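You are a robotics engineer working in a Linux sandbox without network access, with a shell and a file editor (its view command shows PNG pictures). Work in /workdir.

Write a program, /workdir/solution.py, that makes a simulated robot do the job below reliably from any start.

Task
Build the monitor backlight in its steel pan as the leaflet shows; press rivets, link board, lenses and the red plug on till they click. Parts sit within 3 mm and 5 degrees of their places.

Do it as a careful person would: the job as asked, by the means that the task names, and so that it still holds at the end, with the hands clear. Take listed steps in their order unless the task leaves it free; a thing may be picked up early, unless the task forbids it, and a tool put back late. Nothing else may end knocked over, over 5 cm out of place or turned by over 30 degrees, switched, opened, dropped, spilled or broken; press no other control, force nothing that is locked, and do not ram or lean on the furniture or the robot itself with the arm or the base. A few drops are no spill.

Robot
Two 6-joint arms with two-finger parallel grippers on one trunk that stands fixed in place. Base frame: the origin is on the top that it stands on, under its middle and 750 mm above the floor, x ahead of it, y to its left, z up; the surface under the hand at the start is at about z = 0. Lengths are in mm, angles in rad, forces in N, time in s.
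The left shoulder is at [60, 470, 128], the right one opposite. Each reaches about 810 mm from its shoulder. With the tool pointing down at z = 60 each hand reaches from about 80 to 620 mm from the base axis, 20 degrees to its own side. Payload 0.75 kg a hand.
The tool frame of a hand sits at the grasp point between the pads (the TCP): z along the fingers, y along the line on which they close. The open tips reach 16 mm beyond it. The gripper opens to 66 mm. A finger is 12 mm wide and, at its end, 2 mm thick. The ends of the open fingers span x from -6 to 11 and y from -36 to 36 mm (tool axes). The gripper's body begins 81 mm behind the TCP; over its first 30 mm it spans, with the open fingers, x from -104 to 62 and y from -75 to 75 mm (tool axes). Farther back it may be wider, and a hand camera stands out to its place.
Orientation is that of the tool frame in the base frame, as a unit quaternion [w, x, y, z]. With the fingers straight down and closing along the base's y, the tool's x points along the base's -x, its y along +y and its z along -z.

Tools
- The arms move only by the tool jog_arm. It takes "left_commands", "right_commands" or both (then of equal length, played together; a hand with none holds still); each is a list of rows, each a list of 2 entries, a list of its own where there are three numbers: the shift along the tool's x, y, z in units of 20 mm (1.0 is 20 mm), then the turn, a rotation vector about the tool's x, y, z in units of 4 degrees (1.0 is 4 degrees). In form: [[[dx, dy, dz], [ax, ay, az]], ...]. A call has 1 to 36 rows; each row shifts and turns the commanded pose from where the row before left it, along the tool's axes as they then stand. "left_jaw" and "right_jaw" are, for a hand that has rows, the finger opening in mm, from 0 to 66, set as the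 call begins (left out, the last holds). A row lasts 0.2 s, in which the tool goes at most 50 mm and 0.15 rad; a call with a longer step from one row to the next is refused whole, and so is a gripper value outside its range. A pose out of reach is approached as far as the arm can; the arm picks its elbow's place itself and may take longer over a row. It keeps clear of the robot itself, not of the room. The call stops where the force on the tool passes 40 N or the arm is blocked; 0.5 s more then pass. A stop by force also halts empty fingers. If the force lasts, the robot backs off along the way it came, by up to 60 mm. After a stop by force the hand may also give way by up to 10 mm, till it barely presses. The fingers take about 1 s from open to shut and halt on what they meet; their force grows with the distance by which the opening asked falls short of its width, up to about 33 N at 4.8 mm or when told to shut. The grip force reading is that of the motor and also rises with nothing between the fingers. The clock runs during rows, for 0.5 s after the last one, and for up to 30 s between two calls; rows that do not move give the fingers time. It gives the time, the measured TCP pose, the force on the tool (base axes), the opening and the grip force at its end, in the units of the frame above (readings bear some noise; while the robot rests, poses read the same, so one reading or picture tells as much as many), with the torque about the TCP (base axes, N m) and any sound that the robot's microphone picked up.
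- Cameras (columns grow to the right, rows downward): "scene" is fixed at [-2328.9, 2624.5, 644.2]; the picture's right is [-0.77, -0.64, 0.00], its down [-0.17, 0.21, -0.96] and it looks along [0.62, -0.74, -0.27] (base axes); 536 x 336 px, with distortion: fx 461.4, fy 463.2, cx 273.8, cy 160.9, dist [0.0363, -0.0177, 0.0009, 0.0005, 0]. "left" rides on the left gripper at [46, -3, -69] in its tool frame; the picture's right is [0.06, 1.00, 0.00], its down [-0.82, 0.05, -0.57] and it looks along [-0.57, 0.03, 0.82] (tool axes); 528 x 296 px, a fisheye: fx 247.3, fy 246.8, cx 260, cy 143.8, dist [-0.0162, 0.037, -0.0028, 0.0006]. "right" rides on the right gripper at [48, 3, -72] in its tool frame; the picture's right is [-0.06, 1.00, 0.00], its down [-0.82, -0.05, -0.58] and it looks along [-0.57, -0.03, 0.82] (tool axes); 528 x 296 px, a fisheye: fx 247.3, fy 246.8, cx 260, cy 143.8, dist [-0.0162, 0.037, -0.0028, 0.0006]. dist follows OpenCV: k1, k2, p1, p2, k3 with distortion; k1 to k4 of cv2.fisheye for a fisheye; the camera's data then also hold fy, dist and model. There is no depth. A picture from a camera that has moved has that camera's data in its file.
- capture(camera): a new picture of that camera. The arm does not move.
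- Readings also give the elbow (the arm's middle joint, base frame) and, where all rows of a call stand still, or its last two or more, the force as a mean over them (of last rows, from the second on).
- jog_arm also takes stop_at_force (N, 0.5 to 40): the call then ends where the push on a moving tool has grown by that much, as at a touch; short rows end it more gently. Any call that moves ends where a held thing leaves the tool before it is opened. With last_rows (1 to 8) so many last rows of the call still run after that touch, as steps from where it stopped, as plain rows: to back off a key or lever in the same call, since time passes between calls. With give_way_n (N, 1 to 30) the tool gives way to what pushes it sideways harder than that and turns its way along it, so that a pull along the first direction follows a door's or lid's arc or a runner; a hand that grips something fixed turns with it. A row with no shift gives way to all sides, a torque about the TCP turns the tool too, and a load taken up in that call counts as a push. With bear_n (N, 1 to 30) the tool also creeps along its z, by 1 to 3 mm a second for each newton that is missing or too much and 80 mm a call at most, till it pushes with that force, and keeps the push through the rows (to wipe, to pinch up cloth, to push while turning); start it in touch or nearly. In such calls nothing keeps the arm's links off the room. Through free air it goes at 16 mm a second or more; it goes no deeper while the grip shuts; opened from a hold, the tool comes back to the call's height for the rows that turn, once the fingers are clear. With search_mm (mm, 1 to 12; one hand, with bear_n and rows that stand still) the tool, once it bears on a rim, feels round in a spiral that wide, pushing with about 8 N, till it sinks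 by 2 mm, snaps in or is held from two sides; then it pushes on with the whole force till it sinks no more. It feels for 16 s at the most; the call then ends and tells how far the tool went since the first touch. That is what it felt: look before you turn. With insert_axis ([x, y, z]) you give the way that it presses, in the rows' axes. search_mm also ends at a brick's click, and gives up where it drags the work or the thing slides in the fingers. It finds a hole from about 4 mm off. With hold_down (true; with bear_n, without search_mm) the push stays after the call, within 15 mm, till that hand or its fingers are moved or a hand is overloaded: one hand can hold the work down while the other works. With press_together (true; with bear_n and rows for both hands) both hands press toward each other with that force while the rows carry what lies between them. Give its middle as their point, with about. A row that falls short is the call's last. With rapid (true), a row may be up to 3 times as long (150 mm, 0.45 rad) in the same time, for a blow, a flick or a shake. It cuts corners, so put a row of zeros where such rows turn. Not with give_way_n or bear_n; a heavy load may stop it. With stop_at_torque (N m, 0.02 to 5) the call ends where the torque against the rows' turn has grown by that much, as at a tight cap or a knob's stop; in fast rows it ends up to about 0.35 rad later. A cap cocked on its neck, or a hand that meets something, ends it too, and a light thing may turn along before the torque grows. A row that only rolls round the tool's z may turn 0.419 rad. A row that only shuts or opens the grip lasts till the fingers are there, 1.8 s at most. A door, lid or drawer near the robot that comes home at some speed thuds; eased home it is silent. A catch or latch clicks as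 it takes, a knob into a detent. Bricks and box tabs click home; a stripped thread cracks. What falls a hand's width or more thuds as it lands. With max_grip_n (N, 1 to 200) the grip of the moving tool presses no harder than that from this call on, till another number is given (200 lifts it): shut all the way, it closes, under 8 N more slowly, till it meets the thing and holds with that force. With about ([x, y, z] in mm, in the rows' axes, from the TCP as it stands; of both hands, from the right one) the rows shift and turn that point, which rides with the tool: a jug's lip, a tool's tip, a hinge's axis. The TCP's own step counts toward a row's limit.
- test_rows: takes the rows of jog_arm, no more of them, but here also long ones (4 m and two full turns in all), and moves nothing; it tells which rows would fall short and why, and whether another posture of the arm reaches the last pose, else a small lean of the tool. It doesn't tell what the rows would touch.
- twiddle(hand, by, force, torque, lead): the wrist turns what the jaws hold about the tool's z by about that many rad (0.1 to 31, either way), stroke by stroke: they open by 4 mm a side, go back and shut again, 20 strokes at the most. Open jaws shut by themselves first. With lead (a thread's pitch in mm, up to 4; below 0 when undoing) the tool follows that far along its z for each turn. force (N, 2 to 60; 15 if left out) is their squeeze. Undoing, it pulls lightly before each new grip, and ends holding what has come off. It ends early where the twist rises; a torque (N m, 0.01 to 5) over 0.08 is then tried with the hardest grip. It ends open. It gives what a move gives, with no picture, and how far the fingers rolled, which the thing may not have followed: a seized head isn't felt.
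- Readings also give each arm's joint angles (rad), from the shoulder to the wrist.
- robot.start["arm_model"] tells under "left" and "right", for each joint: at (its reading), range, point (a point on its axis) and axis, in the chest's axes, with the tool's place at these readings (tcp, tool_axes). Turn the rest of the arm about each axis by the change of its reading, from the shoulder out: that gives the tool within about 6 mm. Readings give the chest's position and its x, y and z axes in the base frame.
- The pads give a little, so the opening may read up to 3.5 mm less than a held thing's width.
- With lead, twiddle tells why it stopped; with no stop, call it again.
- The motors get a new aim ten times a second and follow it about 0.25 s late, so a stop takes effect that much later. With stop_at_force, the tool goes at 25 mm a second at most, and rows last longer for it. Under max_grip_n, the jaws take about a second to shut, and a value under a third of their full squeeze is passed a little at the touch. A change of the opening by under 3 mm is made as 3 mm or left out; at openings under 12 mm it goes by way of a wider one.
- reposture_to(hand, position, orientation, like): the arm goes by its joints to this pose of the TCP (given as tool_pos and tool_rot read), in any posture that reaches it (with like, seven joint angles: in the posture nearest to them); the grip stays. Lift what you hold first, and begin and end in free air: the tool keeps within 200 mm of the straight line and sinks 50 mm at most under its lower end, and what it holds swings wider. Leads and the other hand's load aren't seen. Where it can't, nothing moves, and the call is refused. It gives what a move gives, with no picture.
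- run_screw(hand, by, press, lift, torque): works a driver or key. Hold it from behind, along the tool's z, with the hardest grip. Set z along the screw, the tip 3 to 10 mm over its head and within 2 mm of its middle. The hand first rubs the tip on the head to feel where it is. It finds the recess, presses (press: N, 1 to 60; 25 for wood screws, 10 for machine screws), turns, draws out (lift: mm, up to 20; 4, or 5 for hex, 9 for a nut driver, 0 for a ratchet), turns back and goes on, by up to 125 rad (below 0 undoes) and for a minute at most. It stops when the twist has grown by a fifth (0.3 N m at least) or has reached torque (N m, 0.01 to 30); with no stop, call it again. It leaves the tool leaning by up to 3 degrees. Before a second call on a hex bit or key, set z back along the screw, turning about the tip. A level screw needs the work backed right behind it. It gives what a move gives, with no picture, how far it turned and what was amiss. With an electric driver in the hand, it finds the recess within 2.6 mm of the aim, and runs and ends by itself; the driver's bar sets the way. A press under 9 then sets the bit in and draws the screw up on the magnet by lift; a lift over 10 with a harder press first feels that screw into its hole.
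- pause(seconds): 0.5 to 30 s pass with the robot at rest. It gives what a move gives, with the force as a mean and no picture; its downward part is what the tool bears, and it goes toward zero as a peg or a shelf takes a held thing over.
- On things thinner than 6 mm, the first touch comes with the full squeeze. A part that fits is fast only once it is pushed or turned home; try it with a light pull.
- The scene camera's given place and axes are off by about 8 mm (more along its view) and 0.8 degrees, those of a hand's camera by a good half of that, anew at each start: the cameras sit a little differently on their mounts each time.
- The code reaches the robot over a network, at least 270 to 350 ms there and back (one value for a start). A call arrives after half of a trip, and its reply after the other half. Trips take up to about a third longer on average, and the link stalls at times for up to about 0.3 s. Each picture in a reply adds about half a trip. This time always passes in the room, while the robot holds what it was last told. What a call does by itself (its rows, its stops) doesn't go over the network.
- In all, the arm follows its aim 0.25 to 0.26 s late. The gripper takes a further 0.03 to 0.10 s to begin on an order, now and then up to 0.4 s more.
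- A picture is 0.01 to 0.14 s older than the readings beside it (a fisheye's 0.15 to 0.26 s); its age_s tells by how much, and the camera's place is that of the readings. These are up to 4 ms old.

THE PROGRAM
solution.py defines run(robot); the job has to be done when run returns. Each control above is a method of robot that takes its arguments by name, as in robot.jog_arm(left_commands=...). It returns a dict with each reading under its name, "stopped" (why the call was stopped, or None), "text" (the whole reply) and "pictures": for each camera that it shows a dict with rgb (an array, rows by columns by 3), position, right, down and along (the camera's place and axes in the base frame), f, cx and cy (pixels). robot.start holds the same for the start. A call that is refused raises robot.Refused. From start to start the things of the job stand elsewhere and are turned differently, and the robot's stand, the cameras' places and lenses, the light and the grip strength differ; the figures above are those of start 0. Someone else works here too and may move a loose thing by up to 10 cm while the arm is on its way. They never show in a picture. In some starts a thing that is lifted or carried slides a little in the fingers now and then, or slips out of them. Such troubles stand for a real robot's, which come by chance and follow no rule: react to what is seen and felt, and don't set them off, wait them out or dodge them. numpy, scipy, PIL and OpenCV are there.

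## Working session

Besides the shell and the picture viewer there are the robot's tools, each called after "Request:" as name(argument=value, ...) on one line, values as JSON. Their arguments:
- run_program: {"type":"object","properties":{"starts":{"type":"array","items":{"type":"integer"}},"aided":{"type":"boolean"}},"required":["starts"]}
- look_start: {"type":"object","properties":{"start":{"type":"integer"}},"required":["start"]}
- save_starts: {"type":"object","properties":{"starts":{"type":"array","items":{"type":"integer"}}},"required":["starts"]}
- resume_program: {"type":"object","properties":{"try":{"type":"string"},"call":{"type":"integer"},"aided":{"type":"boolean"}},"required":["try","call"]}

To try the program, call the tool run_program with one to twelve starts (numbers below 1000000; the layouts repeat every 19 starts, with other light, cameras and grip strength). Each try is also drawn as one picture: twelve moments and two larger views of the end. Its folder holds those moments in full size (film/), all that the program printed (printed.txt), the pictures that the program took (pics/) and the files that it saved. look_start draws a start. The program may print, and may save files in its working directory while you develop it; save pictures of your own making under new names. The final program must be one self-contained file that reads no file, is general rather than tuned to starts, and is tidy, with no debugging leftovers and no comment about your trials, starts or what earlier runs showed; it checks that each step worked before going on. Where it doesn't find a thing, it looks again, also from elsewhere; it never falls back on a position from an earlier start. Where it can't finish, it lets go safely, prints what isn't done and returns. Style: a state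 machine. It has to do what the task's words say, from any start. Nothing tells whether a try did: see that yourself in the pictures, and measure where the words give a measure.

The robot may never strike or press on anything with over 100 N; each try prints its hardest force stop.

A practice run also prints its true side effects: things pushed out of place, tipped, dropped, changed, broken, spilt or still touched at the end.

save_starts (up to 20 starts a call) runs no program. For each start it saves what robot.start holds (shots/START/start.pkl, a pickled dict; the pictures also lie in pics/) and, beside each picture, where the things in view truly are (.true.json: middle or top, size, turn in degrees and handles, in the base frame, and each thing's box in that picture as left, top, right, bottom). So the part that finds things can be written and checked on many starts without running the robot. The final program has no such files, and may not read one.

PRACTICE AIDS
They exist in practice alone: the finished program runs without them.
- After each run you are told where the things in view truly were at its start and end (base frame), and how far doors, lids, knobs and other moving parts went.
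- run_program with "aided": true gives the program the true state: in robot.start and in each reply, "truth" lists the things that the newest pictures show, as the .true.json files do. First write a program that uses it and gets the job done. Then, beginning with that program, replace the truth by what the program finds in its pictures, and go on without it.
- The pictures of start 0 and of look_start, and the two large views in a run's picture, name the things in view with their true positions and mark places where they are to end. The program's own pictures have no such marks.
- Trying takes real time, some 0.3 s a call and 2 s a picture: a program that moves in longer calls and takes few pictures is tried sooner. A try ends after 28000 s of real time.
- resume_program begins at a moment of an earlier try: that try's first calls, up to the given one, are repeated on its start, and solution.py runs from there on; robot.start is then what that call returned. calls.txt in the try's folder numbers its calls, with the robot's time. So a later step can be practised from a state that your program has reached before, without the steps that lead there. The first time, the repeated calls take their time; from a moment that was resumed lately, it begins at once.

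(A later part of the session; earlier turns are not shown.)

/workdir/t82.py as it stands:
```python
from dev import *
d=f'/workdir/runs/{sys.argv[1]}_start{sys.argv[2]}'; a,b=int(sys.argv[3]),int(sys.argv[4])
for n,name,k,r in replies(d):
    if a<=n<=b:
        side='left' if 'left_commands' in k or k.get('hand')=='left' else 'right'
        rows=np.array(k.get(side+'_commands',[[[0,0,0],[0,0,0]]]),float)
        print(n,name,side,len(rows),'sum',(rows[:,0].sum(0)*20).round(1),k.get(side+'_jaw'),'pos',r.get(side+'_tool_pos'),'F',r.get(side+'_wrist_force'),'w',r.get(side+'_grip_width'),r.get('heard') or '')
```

```bash
cd /workdir; cat src/j_work.py src/e_move.py
```

```text
from i_find import *
# ---------------------------------------------------------------- the two arms at the kit

# The first pictures: the left TCP's x, y, z, heading and lean in the base frame; the right one mirrors it.
FIRST_VIEWS = ((270, 200, 200, -10, 20), (330, 130, 170, -75, 15), (260, 30, 160, -110, 5),
               (250, 60, 130, 20, 10), (300, 170, 130, -40, -10))
OVERVIEWS = ((-50, -190), (-50, -320), (110, -320), (120, -170), (120, -20), (90, 130), (0, 215), (-90, 0))
WIDER_VIEWS = ((0, -40), (-150, -170), (-70, -420), (60, -420), (190, -330), (110, 260), (-100, 250), (-150, 100))
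FOUND = 0.45            # the least merit of a part that is really there
GLIMPSED = 0.3          # the same for a part that is expected, and may be half hidden


class Cell:
    """Both arms, what is known of the parts, and the ways to look and move among them."""

    def __init__(self, robot):
        self.link = Link(robot)
        self.arms = [Arm("left", self.link), Arm("right", self.link)]
        self.pan = Part(PAN, np.eye(4), seated=True)
        self.parts, self.seats = [self.pan], list_seats(self.pan)
        self.floor = None
        self.refuted = []           # (kind, middle) where a closer look or the fingers found no such part

    def other(self, arm):
        return self.arms[arm is self.arms[0]]

    def things(self, without=None):
        held = [arm.load for arm in self.arms]
        return [(KIT, np.eye(4))] + [part.thing for part in self.parts if part is not without and part not in held]

    def landmarks(self):
        return [(KIT, np.eye(4))] + [part.thing for part in self.parts if part.seated and part.kind in (PAN, BAR)]

    def ground(self, without=None):
        return Ground(self.things(without)[1:], self.floor)

    def missing(self, kind):
        return kind.count - sum(part.kind is kind for part in self.parts)

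    def snap(self, arm):
        picture = Picture(self.link.call("capture", camera=arm.side)["pictures"][arm.side])
        picture.joints, picture.opening, picture.blur = arm.joints, arm.opening, arm.blur
        place_picture(arm, picture)
        return picture

    def look(self, arm):
        """A picture, with its colours balanced and its pose checked against the kit."""
        picture, other = self.snap(arm), self.other(arm)
        hand = [(solids, other.tip @ place) for solids, place in fingers(other.opening) + [(BODY, np.eye(4))]]
        if arm.load:
            arm.load.place = arm.tip @ arm.hold
        picture.hiding = hand + [each.load.thing for each in self.arms if each.load]
        factors = picture.balance(self.things())
        if factors is None:
            picture.tint(arm.colours)
        else:
            arm.colours = factors
        fit = fit_camera(picture, self.landmarks(), (1.5, 1.5, 1.5, 0.008, 0.008, 0.008), ((2, 3), (1, 3), (1, 2)))
        if fit.support > 0.35 and fit.count > 80:
            arm.sightings.append((picture.joints, picture.frame @ FOCUS, 2 * fit.cover))
            arm.calibrate()
        place_picture(arm, picture)
        if fit.count > 80:
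            fit_camera(picture, self.landmarks(), (0.3, 0.3, 0.3, 0.002, 0.002, 0.002), ((1, 2),))
        picture.hiding = hand
        return picture

    def calibrate(self, arm, lift):
        """Finds the kit and the arm's errors from pictures of the kit as it is delivered. Gives them if they agree."""
        side, pictures = -arm.sign, []
        kit = self.landmarks() + [(BAR.solids, pose((0, y, REST_TOP), about(2, np.pi / 2))) for y in REST_YS]
        for x, y, z, heading, lean in FIRST_VIEWS:
            tcp = pose((x, side * y, z + lift), pointing(side * heading * DEG, lean * DEG))
            arm.follow([arm.solve(tcp)], jaw=66, rest=1)
            pictures.append(self.snap(arm))
        fit_mount(arm, pictures)
        if fit_arm(arm, pictures, kit) < 3:
            return []
        arm.blur = fit_blur(pictures, kit)
        return pictures

    def park(self, arm):
        spot = arm.base @ pose((270, -arm.sign * 340, 130), pointing(arm.sign * 0.55))
        if norm(arm.tip[:3, 3] - spot[:3, 3]) > 40:
            if self.floor is None:
                arm.follow([arm.joints_for(spot)])
            else:
                self.swing(arm, spot)
            arm.anchor()

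    def travel(self, arm, tip, **options):
        self.park(self.other(arm))
        self.swing(arm, tip, **options)

    def swing(self, arm, tip, **options):
        """Rises, goes over whatever lies between, and comes down to the pose."""
        ground, start = self.ground(), arm.tip
        points = np.r_[BODY_POINTS, FINGER_POINTS[::3] + FINGER_WAYS[::3] * arm.opening]
        if arm.load:
            points = np.r_[points, apply(arm.hold, arm.load.kind.points[::4])]
        ends = [t if t[2, 3] > TRAVEL - 14 else raised(t) for t in (start, tip)]
        first, last = (arm.joints_for(t) for t in ends)
        count = 1 + int(max(np.abs(last - first).max() / 0.12, norm(tip[:3, 3] - start[:3, 3]) / 30))
        tips = np.array([arm.tip_at(q) for q in np.linspace(first, last, count + 1)])
        level = np.linspace(ends[0][2, 3], ends[1][2, 3], count + 1)
        tips = shifted(tips, np.maximum(level - tips[:, 2, 3], 0)[:, None] * EZ)
        lifts = np.clip(14 - ground.gap(spread_out(tips, points), 8), 0, 90) * (count > 1)
        lifts = (lifts[:, None] - 12 * np.abs(np.subtract.outer(*[np.arange(count + 1)] * 2))).max(0)
        tips = list(shifted(tips, lifts[:, None] * EZ))
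        arm.follow(arm.joints_for(np.array(line(start, tips[0]) + tips[1:] + line(tips[-1], tip))), **options)

    @staticmethod
    def facing(arm, point):
        return np.arctan2(*(point - apply(arm.base, arm.shoulder))[1::-1])

    def viewpoint(self, arm, point, ground, lean, heading, ahead):
        """A pose near the given lean and heading that has the point so far ahead of the fingers, and its cost."""
        turns, leans = (v.ravel() for v in np.meshgrid(np.arange(-150, 151, 15), np.arange(-35, 41, 5)))
        rotations = pointing(self.facing(arm, point) + turns * DEG, leans * DEG)
        tips = pose(point - rotations @ ahead, rotations)
        tips = shifted(tips, np.maximum(TRAVEL - 10 - tips[:, 2, 3], 0)[:, None] * EZ)
        costs = 0.4 * rate_hand(arm, ground, tips) + ((leans - lean) / 33) ** 2 + ((turns - heading) / 81) ** 2
        costs[finger_gap(ground, tips, np.full(len(tips), 66.0), 8) < 6] = np.inf
        return tips[costs.argmin()], costs.min()

    def views(self, point, angles, ahead):
        """Pictures of a point, one for each (lean, heading), by the arm that is better placed."""
        ground, point = self.ground(), np.array(point, float)
        plans = [[self.viewpoint(arm, point, ground, *pair, ahead) for pair in angles] for arm in self.arms]
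        costs = [np.mean([min(cost, 20) for _, cost in plan]) + 0.002 * norm(arm.tip[:3, 3] - point)
                 for arm, plan in zip(self.arms, plans)]
        arm, pictures = self.arms[np.argmin(costs)], []
        for tip, cost in plans[np.argmin(costs)]:
            if np.isfinite(cost):
                self.travel(arm, tip, jaw=66, rest=1)
                pictures.append(self.look(arm))
        return pictures

    def close_views(self, part, turn=0):
        if part.kind is BAR:
            return self.views(part.middle, ((-22, 35 + turn), (12, -20 + turn)), (-12, 0, 85))
        return self.views(part.middle, ((-30, 45 + turn), (20, turn), (-18, -40 + turn)), (-6, 0, 45))

    def overviews(self, spots, turn=0):
        return [picture for spot in spots for picture in self.views((*spot, 10), [(20, turn)], (-30, 0, 100))]

    def sockets(self, kind):
        """Where such a part may stand upright: in a holder, or in a seat that is not known to be taken."""
        return HOLDERS.get(kind, []) + [seat.place for seat in self.seats
                                        if seat.kind is kind and seat.tried and seat.on.part and not seat.part]

    def credit(self, kind, sightings):
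        """The sightings that are to be believed, the best first; those in places that proved empty count less."""
        rated = []
        for merit, place in sightings:
            doubts = sum(k is kind and norm(spot - apply(place, kind.middle)) < 9 for k, spot in self.refuted)
            rated.append((merit - 0.25 * min(doubts, 2), place))
        return [place for merit, place in sorted(rated, key=merit_of, reverse=True) if merit > FOUND]

    def take_stock(self, pictures):
        """Adds the parts that are missing, as far as the pictures show them; large ones come first."""
        for kinds in ((BAR, LINK, PLUG), (LENS, RIVET)):
            kinds = [kind for kind in kinds if self.missing(kind)]
            traces = Traces(shown(kinds[-1], pictures), self.things(), self.floor) if kinds else None
            for kind in kinds:
                for place in self.credit(kind, traces.sightings(kind, self.missing(kind) + 2, self.sockets(kind))):
                    part = Part(kind, place)
                    if self.missing(kind) and all(norm(p.middle - part.middle) > 10 for p in self.parts if not p.seated):
                        self.parts.append(part)

    def find_again(self, part, pictures):
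        """Corrects the part's place by close pictures. Gives whether they show it near where it was."""
        traces = Traces(shown(part.kind, pictures), self.things(part), self.floor)
        found = self.credit(part.kind, traces.sightings(part.kind, 2, self.sockets(part.kind), part.place))
        if found:
            part.place = found[0]
        return bool(found)

    def doubt(self, part):
        self.refuted.append((part.kind, part.middle))

    def see_load(self, arm, picture):
        """Finds where the held part sits between the fingers, also if it has slid. Gives whether it is seen."""
        kind, pivot, things = arm.load.kind, arm.tip @ pose((0, 0, -1.5)), self.things()
        turn, expected, tried = 0.02 if kind is BAR else 0.05, arm.tip @ arm.hold, []
        picture = shown(kind, [picture])[0]
        patch = Patch(picture, apply(expected, kind.core), kind.reach + 9, things, True)
        for x, z, pitch in ((0, 0, 0), (2.5, 1.3, 0), (-2.5, -1.3, 0), (0, 3, 0), (0, 0, 4), (0, 0, -4)):
            start = pivot @ exp6(np.array([x, 0, z, 0, pitch * turn, 0.0])) @ inv(pivot) @ expected
            fit = Fit([picture], [(kind.solids, start)], things, pivot, (0.6, 0.4, 0.45, 0.01, turn, 0.02),
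                      ((2, 4), (1, 3), (1, 2)), 2.0)
            gain = patch.gain(kind.solids, fit.motion @ start)
            tried.append((0.6 * fit.support + gain - 0.22 * bool(tried), fit.support, fit.motion @ start))
            note("load", (x, z, pitch), fit.support, gain, fit.twist[:3], fit.twist[3:] / DEG)
        _, support, place = max(tried, key=merit_of)
        note("held", int(np.argmax([t[0] for t in tried])), support, log6(inv(pivot) @ place @ inv(expected) @ pivot) * np.repeat([1, 1 / DEG], 3))
        if support > 0.3:
            arm.load.place, arm.hold = place, inv(arm.tip) @ place
        return support > 0.3

    def see_seat(self, picture, seat):
        """Finds where the pan has got to in its jig, then the seat's bearer if that has play. Gives whether it shows."""
        built, bearer, pivot = [part for part in self.parts if part.seated], seat.on.part, pose(seat.place[:3, 3])
        rigid = [part for part in built if part is not bearer or seat.kind is not RIVET]
        others = self.things()[:1] + [part.thing for part in self.parts if part not in rigid]
        fit = Fit([picture], [part.thing for part in rigid], others, pivot, (0.6, 0.6, 0.1, 0.0005, 0.0005, 0.004),
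                  ((1, 3), (1, 2)))
        for part in built:
            part.place = fit.motion @ part.place
        note("pan", fit.support, fit.count, fit.twist[:2], self.pan.place[:2, 3])
        if seat.kind not in (RIVET, PLUG):
            return fit.support > 0.3
        start = swung(seat.on.place, seat.astray) if seat.kind is RIVET else seat.on.like(bearer.place)
        others = self.things()[:1] + [part.thing for part in self.parts if part is not bearer]
        fit = Fit([picture], [(bearer.kind.solids, start)], others, pivot, (0.8, 0.3, 0.05, 0.0005, 0.0005, 0.006),
                  ((1, 4), (1, 2)), 2.0)
        if fit.support > 0.58:
            bearer.place = fit.motion @ start
        note("bearer", fit.support, fit.count, fit.twist[:3], "off", seat.place[:3, 3] - seat.drawn[:3, 3])
        return fit.support > 0.58 or seat.kind is PLUG
from d_arm import *
# ---------------------------------------------------------------- one arm: moving

STIFFNESS = np.array([83.0, 260.0, 230.0, 45.0, 80.0, 10.4]) * 1000     # N mm per rad
SWING = np.array([8, 11, 10, 8, 9, 13]) / 1000       # the least that each joint turns on a precise approach
STILL = [[0, 0, 0], [0, 0, 0]]


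class Interrupted(Exception):
    """A move was stopped short, or a held part has left the fingers."""


class Link:
    """The connection to the robot, with its latest readings and whether a part was heard to click home."""

    def __init__(self, robot):
        self.robot, self.readings, self.clicked = robot, dict(robot.start), False

    def call(self, name, **arguments):
        try:
            reply = getattr(self.robot, name)(**arguments)
        except self.robot.Refused as refusal:
            raise Interrupted(str(refusal)) from refusal
        self.readings.update({key: value for key, value in reply.items() if key.startswith(("left_", "right_"))})
        went_in, came_out = (str(reply.get("heard")).rfind(sound) for sound in ("snap", "pop"))
        if went_in != came_out:
            self.clicked = went_in > came_out
        return reply


class Arm(Kinematics):
    """Moves the fingertips to poses in the kit's frame, leading each joint by what holds it back.

    A Kalman filter keeps track of that: six frictions, the weight that makes the arm sag, six wandering offsets.
    """

    def __init__(self, side, link):
        super().__init__(side)
        self.link = link
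        self.aim = self.learnt_at = self.solve(self.tcp)
        self.drag = np.r_[4.2, 11.6, 8.2, 2.2, 2.2, 4.6, 9500, np.zeros(6)] / 1000
        self.doubt = np.diag(np.r_[0.9, 1.3, 1.2, 0.7, 0.8, 1.2, 2000, np.full(6, 3)] / 1000) ** 2
        self.blur, self.colours = 1.0, np.ones(3)       # of its camera
        self.load, self.hold = None, np.eye(4)          # the part that it holds, and that part's pose in the fingers
        self.gripped = 0.0                              # the opening at which it took the part

    def reading(self, name):
        return self.link.readings[f"{self.side}_{name}"]

    @property
    def tcp(self):
        w, x, y, z = self.reading("tool_rot")
        return pose(self.reading("tool_pos"), Rotation.from_quat([x, y, z, w]).as_matrix())

    @property
    def joints(self):
        return self.solve(self.tcp)

    @property
    def tip(self):
        return self.tip_at(self.joints)

    @property
    def opening(self):
        return float(self.reading("grip_width"))

    @property
    def slipped(self):
        return self.load is not None and self.opening < self.gripped - 3

    def command(self, name, **arguments):
        reply = self.link.call(name, **arguments)
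        if reply["stopped"] or "now the measured one" in reply["text"]:
            self.aim = self.joints
            raise Interrupted(reply["stopped"] or "out of reach")

    def send(self, aims, speed=40.0, jaw=None, rest=0):
        """Plays joint aims as rows of tool steps, none of them longer than speed (mm)."""
        rows, reached, last = [], [], self.aim
        for aim in aims:
            count, excess = 0, 2
            while excess > 1:
                count = max(count + 1, int(count * excess))
                frames = [self.chain(q)[2] for q in np.linspace(last, aim, count + 1)]
                steps = np.array([log6(inv(a) @ b) for a, b in zip(frames, frames[1:])])
                excess = max(np.linalg.norm(steps[:, :3], axis=1).max() / speed,
                             np.linalg.norm(steps[:, 3:], axis=1).max() / 0.14, np.abs(aim - last).max() / count / 0.2)
            rows += [[(step[:3] / 20).tolist(), (step[3:] / (4 * DEG)).tolist()] for step in steps]
            reached += list(np.linspace(last, aim, count + 1)[1:])
            last = aim
        rows, reached = rows + [STILL] * rest, reached + [last] * rest
        options = {} if jaw is None else {f"{self.side}_jaw": float(np.clip(jaw, 0, 66))}
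        for first in range(0, len(rows), 36):
            self.command("jog_arm", **{f"{self.side}_commands": rows[first:first + 36]}, **options)
            self.aim = reached[first:first + 36][-1]
        if self.slipped:
            raise Interrupted("the fingers are empty")

    def anchor(self):
        """Makes the robot's aim the one that is kept here, from which rows let it drift."""
        tcp = self.chain(self.aim)[2]
        x, y, z, w = Rotation.from_matrix(tcp[:3, :3]).as_quat().tolist()
        self.command("reposture_to", hand=self.side, position=tcp[:3, 3].tolist(), orientation=[w, x, y, z],
                     like=list(self.reading("joint angles")))

    def leads(self, q, ways):
        """The matrix that turns the filter's state into each joint's lead; ways are 1, -1 or 0 for at rest."""
        hand = apply(self.tip_at(q), (0, 0, -95))
        return np.c_[np.diag(ways), self.slopes(q, hand)[2] / STIFFNESS, np.eye(6)]

    def scatter(self, q, shift, turn):
        """The covariance of the joints when the fingertips scatter by so many mm and rad."""
        back = np.linalg.pinv(self.slopes(q, self.tip_at(q)[:3, 3]))
        return back @ np.diag(np.repeat([shift, turn], 3) ** 2) @ back.T

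    def follow(self, path, **options):
        """Goes through these joint angles."""
        last, aims = self.joints, []
        for q in path:
            lead = self.leads(q, np.sign(q - last) * (np.abs(q - last) > 6e-4)) @ self.drag
            if not aims and np.abs(lead + last - self.aim).max() > 0.008:
                aims.append(self.aim + 0.8 * (lead + last - self.aim))
            aims.append(q + lead)
            last = q
        self.send(aims, **options)

    def rise(self, height, **options):
        """Moves the fingertips straight up."""
        self.follow(self.joints_for(np.array(line(self.tip, shifted(self.tip, height * EZ), 15))), **options)

    def lower(self, tip, clear=0.0, jaw=None):
        """Comes slowly down to a pose, with every joint turning one way only.

        Where the pose may be in touch with something, it first stops clear above it, to see that it is on course.
        Gives where it stopped.
        """
        end, near, top = self.joints_for(shifted(tip, np.outer((0, clear, clear + 6), EZ)))
        ways = np.where(end - top > -1e-3, 1, -1)
        top = near - ways * np.maximum((near - top) * ways, SWING)
        below = tip[2, 3] + clear - self.tip[2, 3]
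        path = [self.joints_for(shifted(self.tip, below * EZ)), top] if below > 1 else [top]
        for leeway in (0.8, 1.1, np.inf) if clear else (np.inf,):
            self.follow(path, jaw=jaw)
            self.approach(near, ways, np.maximum(1.3 * SWING, (near - top) * ways))
            stop, path = self.tip, [top]
            note("lower", (stop - tip)[:3, 3], self.drag[:6] * 1000)
            if norm((stop - tip)[:2, 3]) < leeway:
                break
        if clear:
            self.send([end + self.leads(end, ways) @ self.drag], speed=4)
        return stop

    def approach(self, goal, ways, run_up):
        """The last stroke to these joint angles, in free air, where what is left over tells of the joints' drag."""
        self.anchor()
        early = (self.joints - goal) * ways > -0.25 * SWING
        if early.any():
            self.follow([np.where(early, goal - ways * run_up, self.joints)])
        kept = np.exp(-np.abs(goal - self.learnt_at).max() / 1.2)
        fade = np.r_[np.ones(7), np.full(6, kept)]
        self.drag, self.doubt, self.learnt_at = self.drag * fade, self.doubt * np.outer(fade, fade), goal
        self.doubt[7:, 7:] += (1.01 - kept ** 2) * self.scatter(goal, 1.2, 0.003)
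        leads, start = self.leads(goal, ways), self.joints
        self.send([goal + leads @ self.drag], speed=4)
        telling = np.eye(6)[((self.joints - start) * ways > 0.0015) | ((goal - self.joints) * ways > 0)]
        noise = self.scatter(goal, 0.35, 0.0023) + np.eye(6) * 0.0008 ** 2
        self.learn(telling @ leads, telling @ (self.aim - self.joints), telling @ noise @ telling.T)

    def learn(self, leads, seen, noise):
        miss, cover = seen - leads @ self.drag, leads @ self.doubt @ leads.T + noise
        cover = cover * max(1, miss @ np.linalg.solve(cover, miss) / 25)
        gain = self.doubt @ leads.T @ np.linalg.inv(cover)
        self.drag, self.doubt = self.drag + gain @ miss, self.doubt - gain @ leads @ self.doubt

    def slide(self, shift):
        """Moves the fingertips by a small shift, making up for what the joints' friction swallows."""
        goal = wish = shifted(self.tip, shift)
        for _ in range(4):
            self.follow([self.joints_for(wish)], speed=3)
            miss = (goal - self.tip)[:3, 3]
            note("slide", miss)
            if norm(miss[:2]) < 0.35:
                break
            wish = shifted(wish, 0.6 * miss)

    def bear(self, force):
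        """Pushes down with this force where the fingertips are."""
        q = self.joints
        self.send([q + self.leads(q, np.zeros(6)) @ self.drag - force * self.slopes(q, self.tip[:3, 3])[2] / STIFFNESS],
                  speed=10)

    def jaws(self, opening):
        self.send([], jaw=opening, rest=3)
```

```bash
cd /workdir; cat lg.sh; grep -n -i "plug" runs/032_start114/log.txt | head -30; cat runs/032_start114/printed.txt | tail -5 | cut -c1-200
```

```text
# lg.sh run start from to : condensed log
awk -v a="$3" -v b="$4" '$0~a{f=1} b!=""&&$0~b{f=0} f' runs/$1_start$2/log.txt | grep -v "^CHOOSE\|    lower \|cord end\|    load (\|    tilt 0\|trial.*False\|seen .* -[0-9.]* \[" | sed -e 's/  */ /g; s/\[ /[/g; s/ \]/]/g; s/ cpu [0-9.]*//; s/ t=[0-9.]*//; s/ False$//' | awk '/^[A-Z][A-Z]/{printf "\n%s",$0;next}{printf " |%s",$0}' | cut -c1-${W:-420}; echo
9:    seen plug [ 52.42 139.66  13.43] 2.34 [ 0.05 -1.    0.  ]
11:    seen plug [ 52.41 139.66  13.46] 2.31 [ 0.04 -1.    0.02]
13:    seen plug [92.06 73.3  17.46] -1.53 [0.87 0.5  0.  ]
15:    seen plug [122.1   -2.94  26.25] -1.91 [0.   0.87 0.5 ]
30:    parts ligh(0,185) ligh(0,250) link(-82,-280) plug(52,140) lens(96,34) lens(139,-154) lens(33,-232) lens(103,-326) lens(17,-326) lens(165,-310) rive(-20,-250) rive(50,-141) cpu 35.2
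370:    parts plug(52,140) lens(165,-310) lens(31,-353) cpu 3.9
473:INSPECT plug n=567 t=1040.1
475:    seen plug [ 52.48 139.93  13.32] 2.05 [ 0.05 -1.   -0.01]
477:    seen plug [ 52.54 139.9   13.29] 2.05 [ 0.05 -1.   -0.01]
479:GRASP plug n=575 t=1055.7
486:LAY plug n=586 t=1082.3
492:INSPECT plug n=604 t=1110.2
494:    seen plug [99.68 26.64 20.82] 0.85 [-0.49  0.31 -0.82]
496:    seen plug [99.51 27.51 21.53] 0.84 [-0.59  0.38 -0.71]
498:    seen plug [108.98  36.34  17.46] -1.64 [0.5  0.87 0.  ]
500:INSPECT plug n=610 t=1124.5
502:    seen plug [83.38 16.93 22.56] 0.83 [-0.16  0.85  0.51]
504:    seen plug [76.59 26.41 20.91] 0.86 [ 0.88 -0.47 -0.03]
506:    seen plug [98.02 30.64 20.93] -1.92 [ 0.   -0.87 -0.5 ]
508:INSPECT plug n=616 t=1143.2
510:    seen plug [60.14 17.32 26.96] 0.66 [-0.57  0.58 -0.58]
512:    seen plug [72.53 15.85 28.65] -1.28 [ 0.43 -0.25 -0.87]
514:    seen plug [81.32 22.43 21.24] -1.95 [-0.51  0.7   0.5 ]
516:INSPECT plug n=622 t=1165.1
518:    seen plug [46.7   8.59 22.68] 0.75 [-0.46  0.71  0.53]
520:    seen plug [68.9  38.54 28.89] -1.38 [-0.5  -0.87  0.  ]
522:    seen plug [55.41 20.2  23.48] -1.0 [ 0.82 -0.27 -0.5 ]
524:INSPECT plug n=628 t=1182.6
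526:    seen plug [51.06  3.72 20.06] -0.21 [-0.51 -0.7   0.5 ]
528:    seen plug [ 46.27 -11.62  28.98] -0.59 [ 0.51 -0.7  -0.5 ]
S B:igafuci B:igafuci R:igafuc R:igLigafuc K:igafuc L:igafuc L:igafuc L:igafuc L:igafuc L:igiS L:igafucigafuc L:igafuc P:igLiiiiiS P:iSS P:igigafucigafuciS P:iSSX. | 11/12 cpu 241 real 3772 
```

```bash
cd /workdir; W=260 bash lg.sh 032 114 "n=567" "n=622" | head -20; cat dev.py | sed -n 1,200p | grep -n "def " ; ls runs/032_start114/pics | sed -n '150,175p' | tr '\n' ' '
```

```text
CHECK lens n=567 | belief [-33.8 -58.2 23.1] tilt 0 truth [-1.2 -0.8 -0.1] 0
INSPECT plug n=567 | seen plug [52.48 139.93 13.32] 2.05 [0.05 -1. -0.01] | seen plug [52.54 139.9 13.29] 2.05 [0.05 -1. -0.01] | belief [52.5 139.9 13.3] tilt 90 truth [-0.5 0.1 -0.3] 90
GRASP plug n=575 | plan left False 13.11 [20, 20] 30.8 [117.95 40. 12.5] | confirm 0.88 96 1.58 [-0.08 -0.04 -0.09] | at [-0.19 -0.89 1.42] | grip 17.0 17.8
LAY plug n=586 | laid [-0.92 -0.71 0.62]
INSPECT plug n=604 | seen plug [99.68 26.64 20.82] 0.85 [-0.49 0.31 -0.82] | seen plug [99.51 27.51 21.53] 0.84 [-0.59 0.38 -0.71] | belief [99.7 26.6 20.8] tilt 145 truth [-13.7 14.4 21.2] 134
INSPECT plug n=610 | seen plug [83.38 16.93 22.56] 0.83 [-0.16 0.85 0.51] | seen plug [76.59 26.41 20.91] 0.86 [0.88 -0.47 -0.03] | belief [76.6 26.4 20.9] tilt 92 truth [5.4 21.6 24.1] 169
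INSPECT plug n=616 | seen plug [60.14 17.32 26.96] 0.66 [-0.57 0.58 -0.58] | belief [60.1 17.3 27.] tilt 126 truth [-8.1 19.7 18.] 147

9:    def __init__(s,robot,n=0,record=False):
11:    def __getattr__(s,name):
12:        def f(**k):
27:def replies(d):
34:    def __init__(s,d,n): s.R=[e for e in replies(d) if e[0]>n]; s.start={}
35:    def __getattr__(s,name):
36:        def f(**k):
44:    def persistent_id(s,o):
52:    def reducer_override(s,o):
58:def _pic(): return Picture.__new__(Picture)
59:def _setpic(p,d): p.hiding=[]; p.__dict__.update(d); p.rgb=p.rgb.astype(np.float32); p.tint(1)
60:def _ground(b):
62:def save(o,f): 
64:def load(f,robot=None):
66:        def persistent_load(s,i): return robot if i=='robot' else BODY if i=='BODY' else FINGER if i=='F1' else OTHER_FINGER if i=='F2' else KINDS[i] if i in KINDS else KINDS[i[1:]].solids
68:def mark(cell,o=None):
70:def layout(s):
74:def show(arm,tag='',ref=None):
76:def crop(p,centre,half=40,scale=6,gain=1.0,things=None,gamma=1.0):
87:def grid(ims,cols,out='/workdir/v/a.png'):
91:def ortho(p,z,xs,ys,scale=5,gamma=.8,things=None):
99:def start_number(): return int((WHERE[0] or os.getcwd()).split('start')[-1].split('_')[0])
100:def origin():
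103:def true_of(c,part,near=None):
109:def surveys():
113:def layout(s):
119:def _origin(s):
122:def origin(): return _origin(start_number())
125:def hook(saving=True,until=None):
127:        def wrapped(job,st=st,f=getattr(Job,st.name.lower())):
140:    def missed(s,o): TRAIL.append('-'); return _missed(s,o)
142:def harness(robot,ck=None,until=None):
153:def replay(ck,states=1):
156:    def look(c,a): p=_look(c,a); job.seen.append(p); return p
161:def case(kind,s,n): return load(glob.glob(f'/tmp/cases/{kind}_{s}_{n}_*.pkl')[0])
350_right.png 352_right.json 352_right.png 358_right.json 358_right.png 372_right.json 372_right.png 384_right.json 384_right.png 386_right.json 386_right.png 388_right.json 388_right.png 393_right.json 393_right.png 407_right.json 407_right.png 422_right.json 422_right.png 425_right.json 425_right.png 427_right.json 427_right.png 433_right.json 433_right.png 443_right.json 
```

```bash
cd /workdir; python3 t82.py 032 114 575 604 | cut -c1-210
```

```text
575 capture right 1 sum [0. 0. 0.] None pos None F None w None 
576 jog_arm left 7 sum [-31.1  -2.6  18.1] 40.8 pos [429.1, 120.0, 62.5] F [-7.5, 8.0, 0.1] w 40.8 
577 jog_arm left 2 sum [10.   7.8 -4. ] None pos [434.4, 125.9, 59.9] F [8.2, -9.2, -0.4] w 40.8 
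578 reposture_to left 1 sum [0. 0. 0.] None pos [434.6, 126.2, 60.0] F [4.5, -5.7, -2.3] w 40.8 
579 jog_arm left 7 sum [-13.2 -10.1  17.6] None pos [430.4, 122.3, 51.8] F [-2.9, 3.5, 0.4] w 40.8 
580 capture right 1 sum [0. 0. 0.] None pos None F None w None 
581 jog_arm left 2 sum [ 8.2 10.3 -8. ] 30.8 pos [433.8, 123.9, 49.3] F [6.3, -6.7, -1.7] w 30.8 
582 reposture_to left 1 sum [0. 0. 0.] None pos [434.6, 123.9, 49.6] F [6.7, -9.6, -0.5] w 30.8 
583 jog_arm left 2 sum [-1.6 -0.7 -7.9] None pos [434.5, 124.9, 53.3] F [0.5, 0.6, -2.9] w 30.8 
584 jog_arm left 8 sum [-10.8 -10.3  24.4] None pos [430.9, 120.0, 44.7] F [1.7, -0.4, 2.4] w 30.8 
585 jog_arm left 4 sum [-4.5 -0.6 13. ] None pos [430.3, 119.6, 31.7] F [1.0, -0.7, 2.3] w 31.0 
586 jog_arm left 3 sum [0. 0. 0.] 0.0 pos [429.6, 120.4, 29.5] F [9.1, -0.6, 4.3] w 17.0 
587 jog_arm left 17 sum [-27.2  86.1 -27.2] None pos [479.8, 33.4, 52.6] F [0.6, 0.0, 1.5] w 17.0 
588 jog_arm left 2 sum [ 4.4 -4.   1.8] None pos [482.0, 34.5, 50.9] F [0.1, -0.9, 2.1] w 17.0 
589 reposture_to left 1 sum [0. 0. 0.] None pos [482.0, 34.7, 50.5] F [-0.7, 0.8, 2.0] w 17.0 
590 jog_arm left 4 sum [-9.7  5.5  6.3] None pos [480.0, 32.4, 42.7] F [1.5, -1.3, 2.7] w 17.0 
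591 jog_arm left 2 sum [ 8.8 -6.1 -3.1] None pos [481.6, 36.0, 42.1] F [-3.3, 4.3, 0.3] w 17.0 
592 reposture_to left 1 sum [0. 0. 0.] None pos [481.8, 36.1, 42.1] F [-4.0, 3.6, -0.6] w 17.0 
593 jog_arm left 5 sum [-12.6   5.4  11.3] None pos [480.3, 35.0, 30.3] F [-3.8, 5.9, 1.3] w 17.0 
594 jog_arm left 2 sum [ 19.3  -1.3 -22.3] None pos [483.2, 33.5, 40.3] F [5.1, -8.8, -2.1] w 17.0 
595 reposture_to left 1 sum [0. 0. 0.] None pos [483.1, 34.0, 42.4] F [0.3, -0.9, -1.6] w 17.0 
596 jog_arm left 8 sum [-19.4   1.9  21. ] None pos [480.4, 32.5, 34.1] F [0.3, -0.8, 2.9] w 17.0 
597 jog_arm left 2 sum [ 18.8  -2.3 -20.8] None pos [481.6, 35.7, 36.6] F [-0.5, -0.9, -2.9] w 17.0 
598 reposture_to left 1 sum [0. 0. 0.] None pos [482.0, 35.5, 39.4] F [-1.0, 0.6, -2.2] w 17.0 
599 jog_arm left 2 sum [-9.5  0.7  9.1] None pos [481.6, 34.5, 38.6] F [5.5, -6.2, 0.8] w 17.0 
600 jog_arm left 4 sum [-9.8  1.2 11.8] None pos [478.9, 31.7, 33.9] F [1.0, -0.8, 1.1] w 17.0 
601 jog_arm left 2 sum [-1.5 -0.4  4. ] None pos [478.3, 32.3, 30.1] F [0.2, 0.3, 4.0] w 17.0 
602 jog_arm left 2 sum [ 6.1  0.8 -8.1] None pos [478.5, 32.2, 30.2] F [-1.2, 1.1, 1.0] w 17.0 
603 jog_arm left 3 sum [0. 0. 0.] 24.8 pos [478.7, 32.3, 30.3] F [-0.8, 1.4, -0.2] w 25.0 
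604 jog_arm left 3 sum [ 15.    2.5 -33.9] None pos [479.6, 32.3, 52.2] F [-0.5, -0.4, -3.4] w 25.0 
```

```bash
cd /workdir; ls runs/032_start114/pics | grep png | tail -50 | tr '\n' ' '; cat mont.py | head -30
```

```text
826_left.png 828_left.png 830_left.png 835_left.png 860_left.png 872_left.png 874_left.png 876_left.png 878_left.png 883_left.png 894_left.png 904_left.png 906_left.png 908_left.png 910_left.png 914_right.png 916_right.png 918_right.png 920_right.png 922_right.png 926_left.png 928_left.png 930_left.png 932_left.png 937_right.png 939_right.png 941_right.png 943_right.png 947_left.png 949_left.png 951_left.png 953_left.png 955_left.png 957_left.png 961_right.png 963_right.png 965_right.png 967_right.png 969_right.png 973_left.png 975_left.png 977_left.png 982_right.png 984_right.png 986_right.png 988_right.png 990_right.png 994_left.png 996_left.png 998_left.png import sys, cv2, numpy as np
def mont(files, out, cols=2, scale=2):
    ims=[cv2.imread(f) for f in files]
    ims=[cv2.resize(i,None,fx=scale,fy=scale,interpolation=cv2.INTER_CUBIC) for i in ims]
    h=max(i.shape[0] for i in ims); w=max(i.shape[1] for i in ims)
    rows=(len(ims)+cols-1)//cols
    M=np.zeros((rows*h,cols*w,3),np.uint8)
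    for k,i in enumerate(ims):
        r,c=divmod(k,cols); M[r*h:r*h+i.shape[0],c*w:c*w+i.shape[1]]=i
        cv2.putText(M,files[k].split('/')[-1][:-4],(c*w+4,r*h+14),0,0.45,(0,255,255),1)
    cv2.imwrite(out,M)
if __name__=='__main__':
    mont(sys.argv[4:],sys.argv[1],int(sys.argv[2]),float(sys.argv[3]))
```

```bash
cd /workdir/runs/032_start114/pics; ls | grep png | awk -F_ '$1>560 && $1<625' | tr '\n' ' '; F=$(ls | grep png | awk -F_ '$1>560 && $1<625' | head -9); python3 /workdir/mont.py /workdir/v/a.png 3 1.2 $F
```

```text
564_right.png 575_right.png 577_right.png 579_right.png 586_right.png 604_right.png 621_left.png 623_left.png 
```

View /workdir/v/a.png

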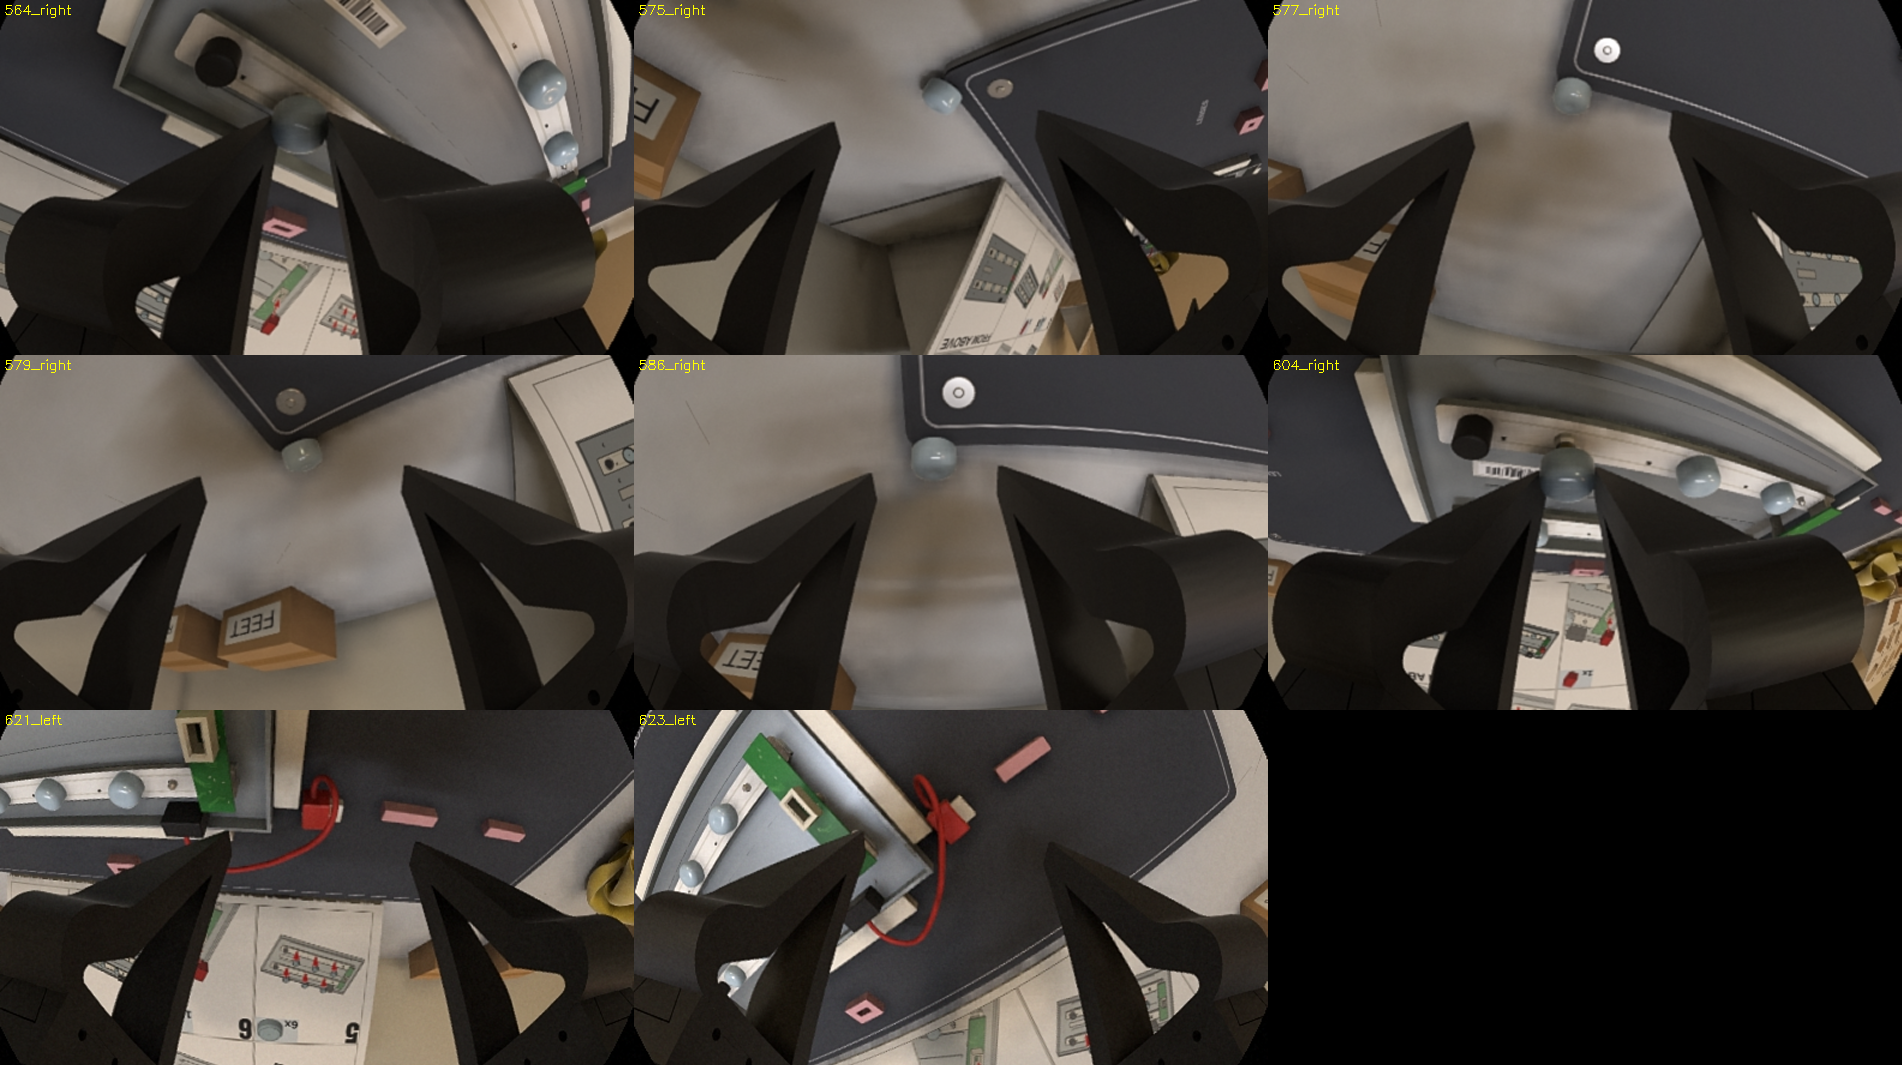

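```bash
cd /workdir/runs/032_start114/pics; F=$(ls | grep png | awk -F_ '$1>623' | head -9); echo $F; python3 /workdir/mont.py /workdir/v/a.png 3 1.2 $F
```

```text
1002_right.png 1004_right.png 1006_right.png 1008_right.png 1010_right.png 1014_left.png 1016_left.png 1020_right.png 1022_right.png
```

View /workdir/v/a.png

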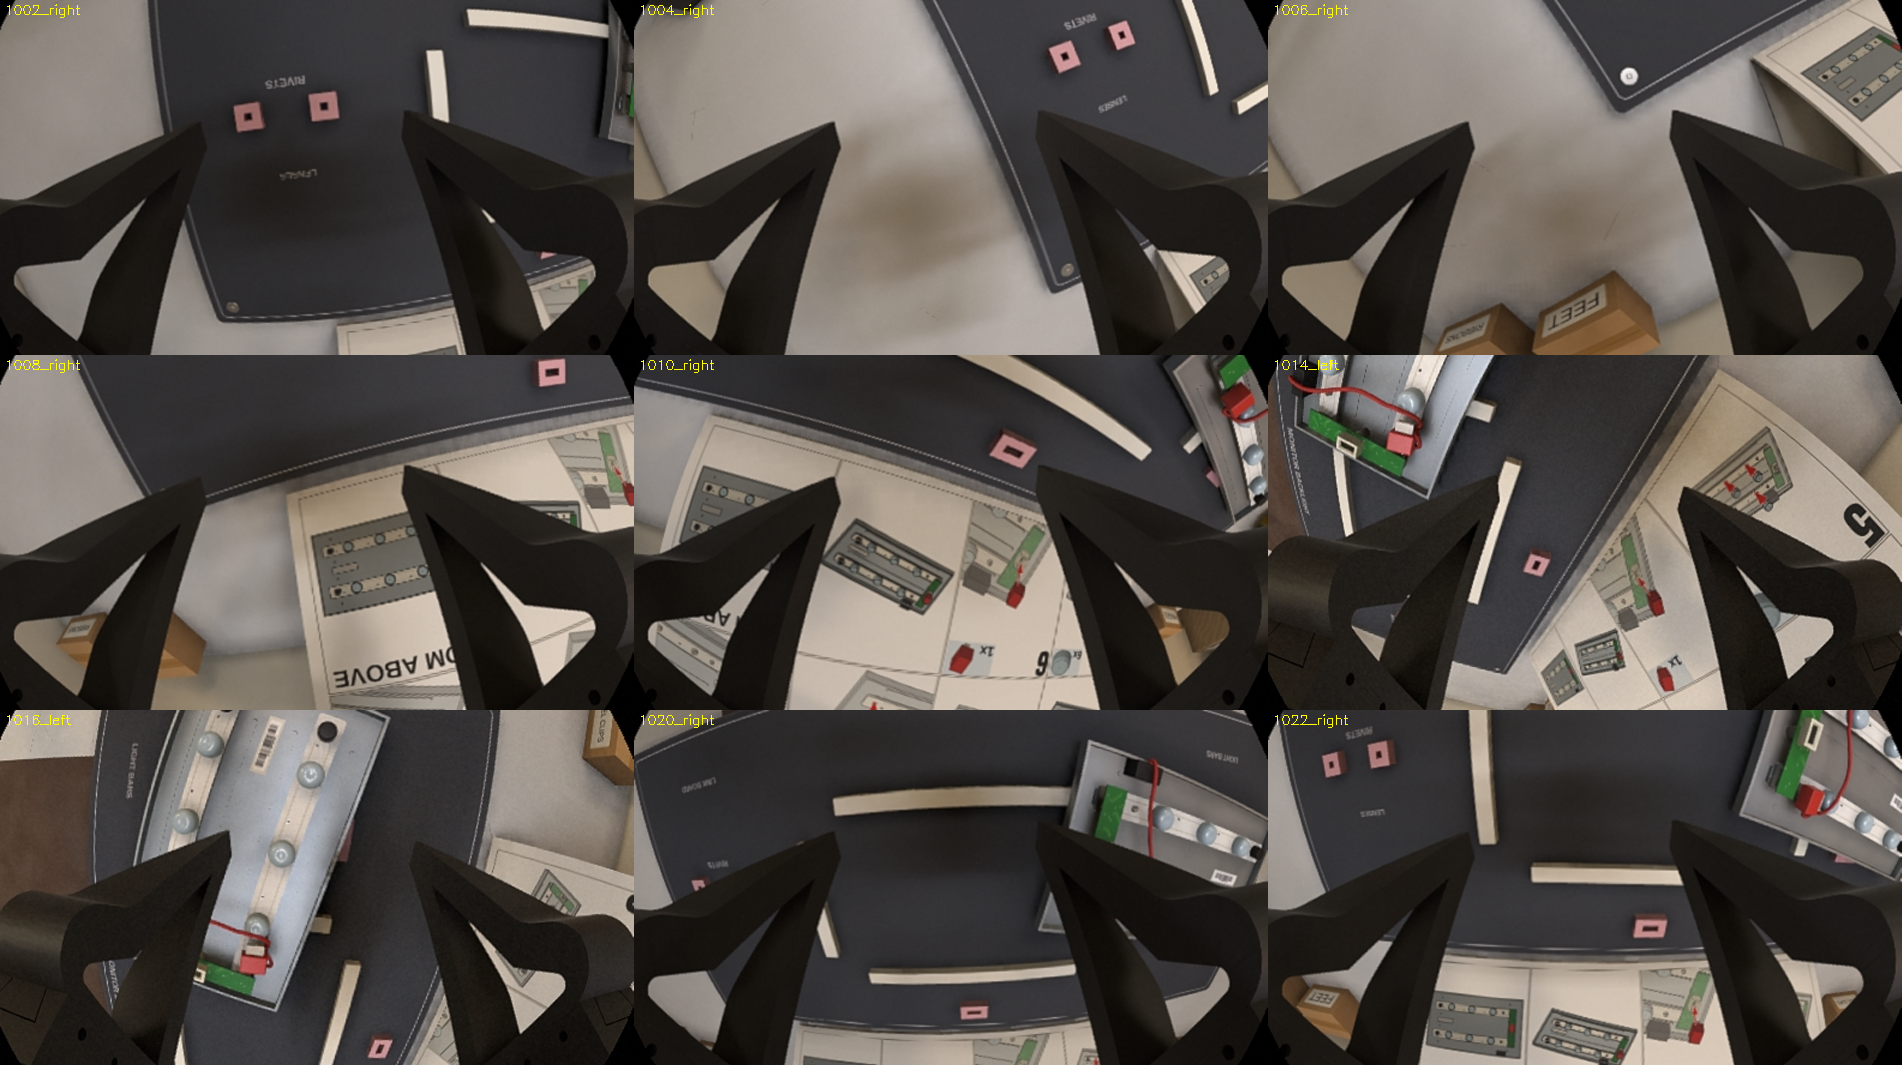

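```bash
cd /workdir/runs/032_start114/pics; F=$(ls | grep png | sort -n | awk -F_ '$1+0>623' | head -12); echo $F; python3 /workdir/mont.py /workdir/v/a.png 3 1.15 $F
```

```text
625_left.png 630_left.png 657_left.png 659_left.png 661_left.png 663_left.png 665_left.png 667_left.png 670_left.png 672_left.png 674_left.png 676_left.png
```

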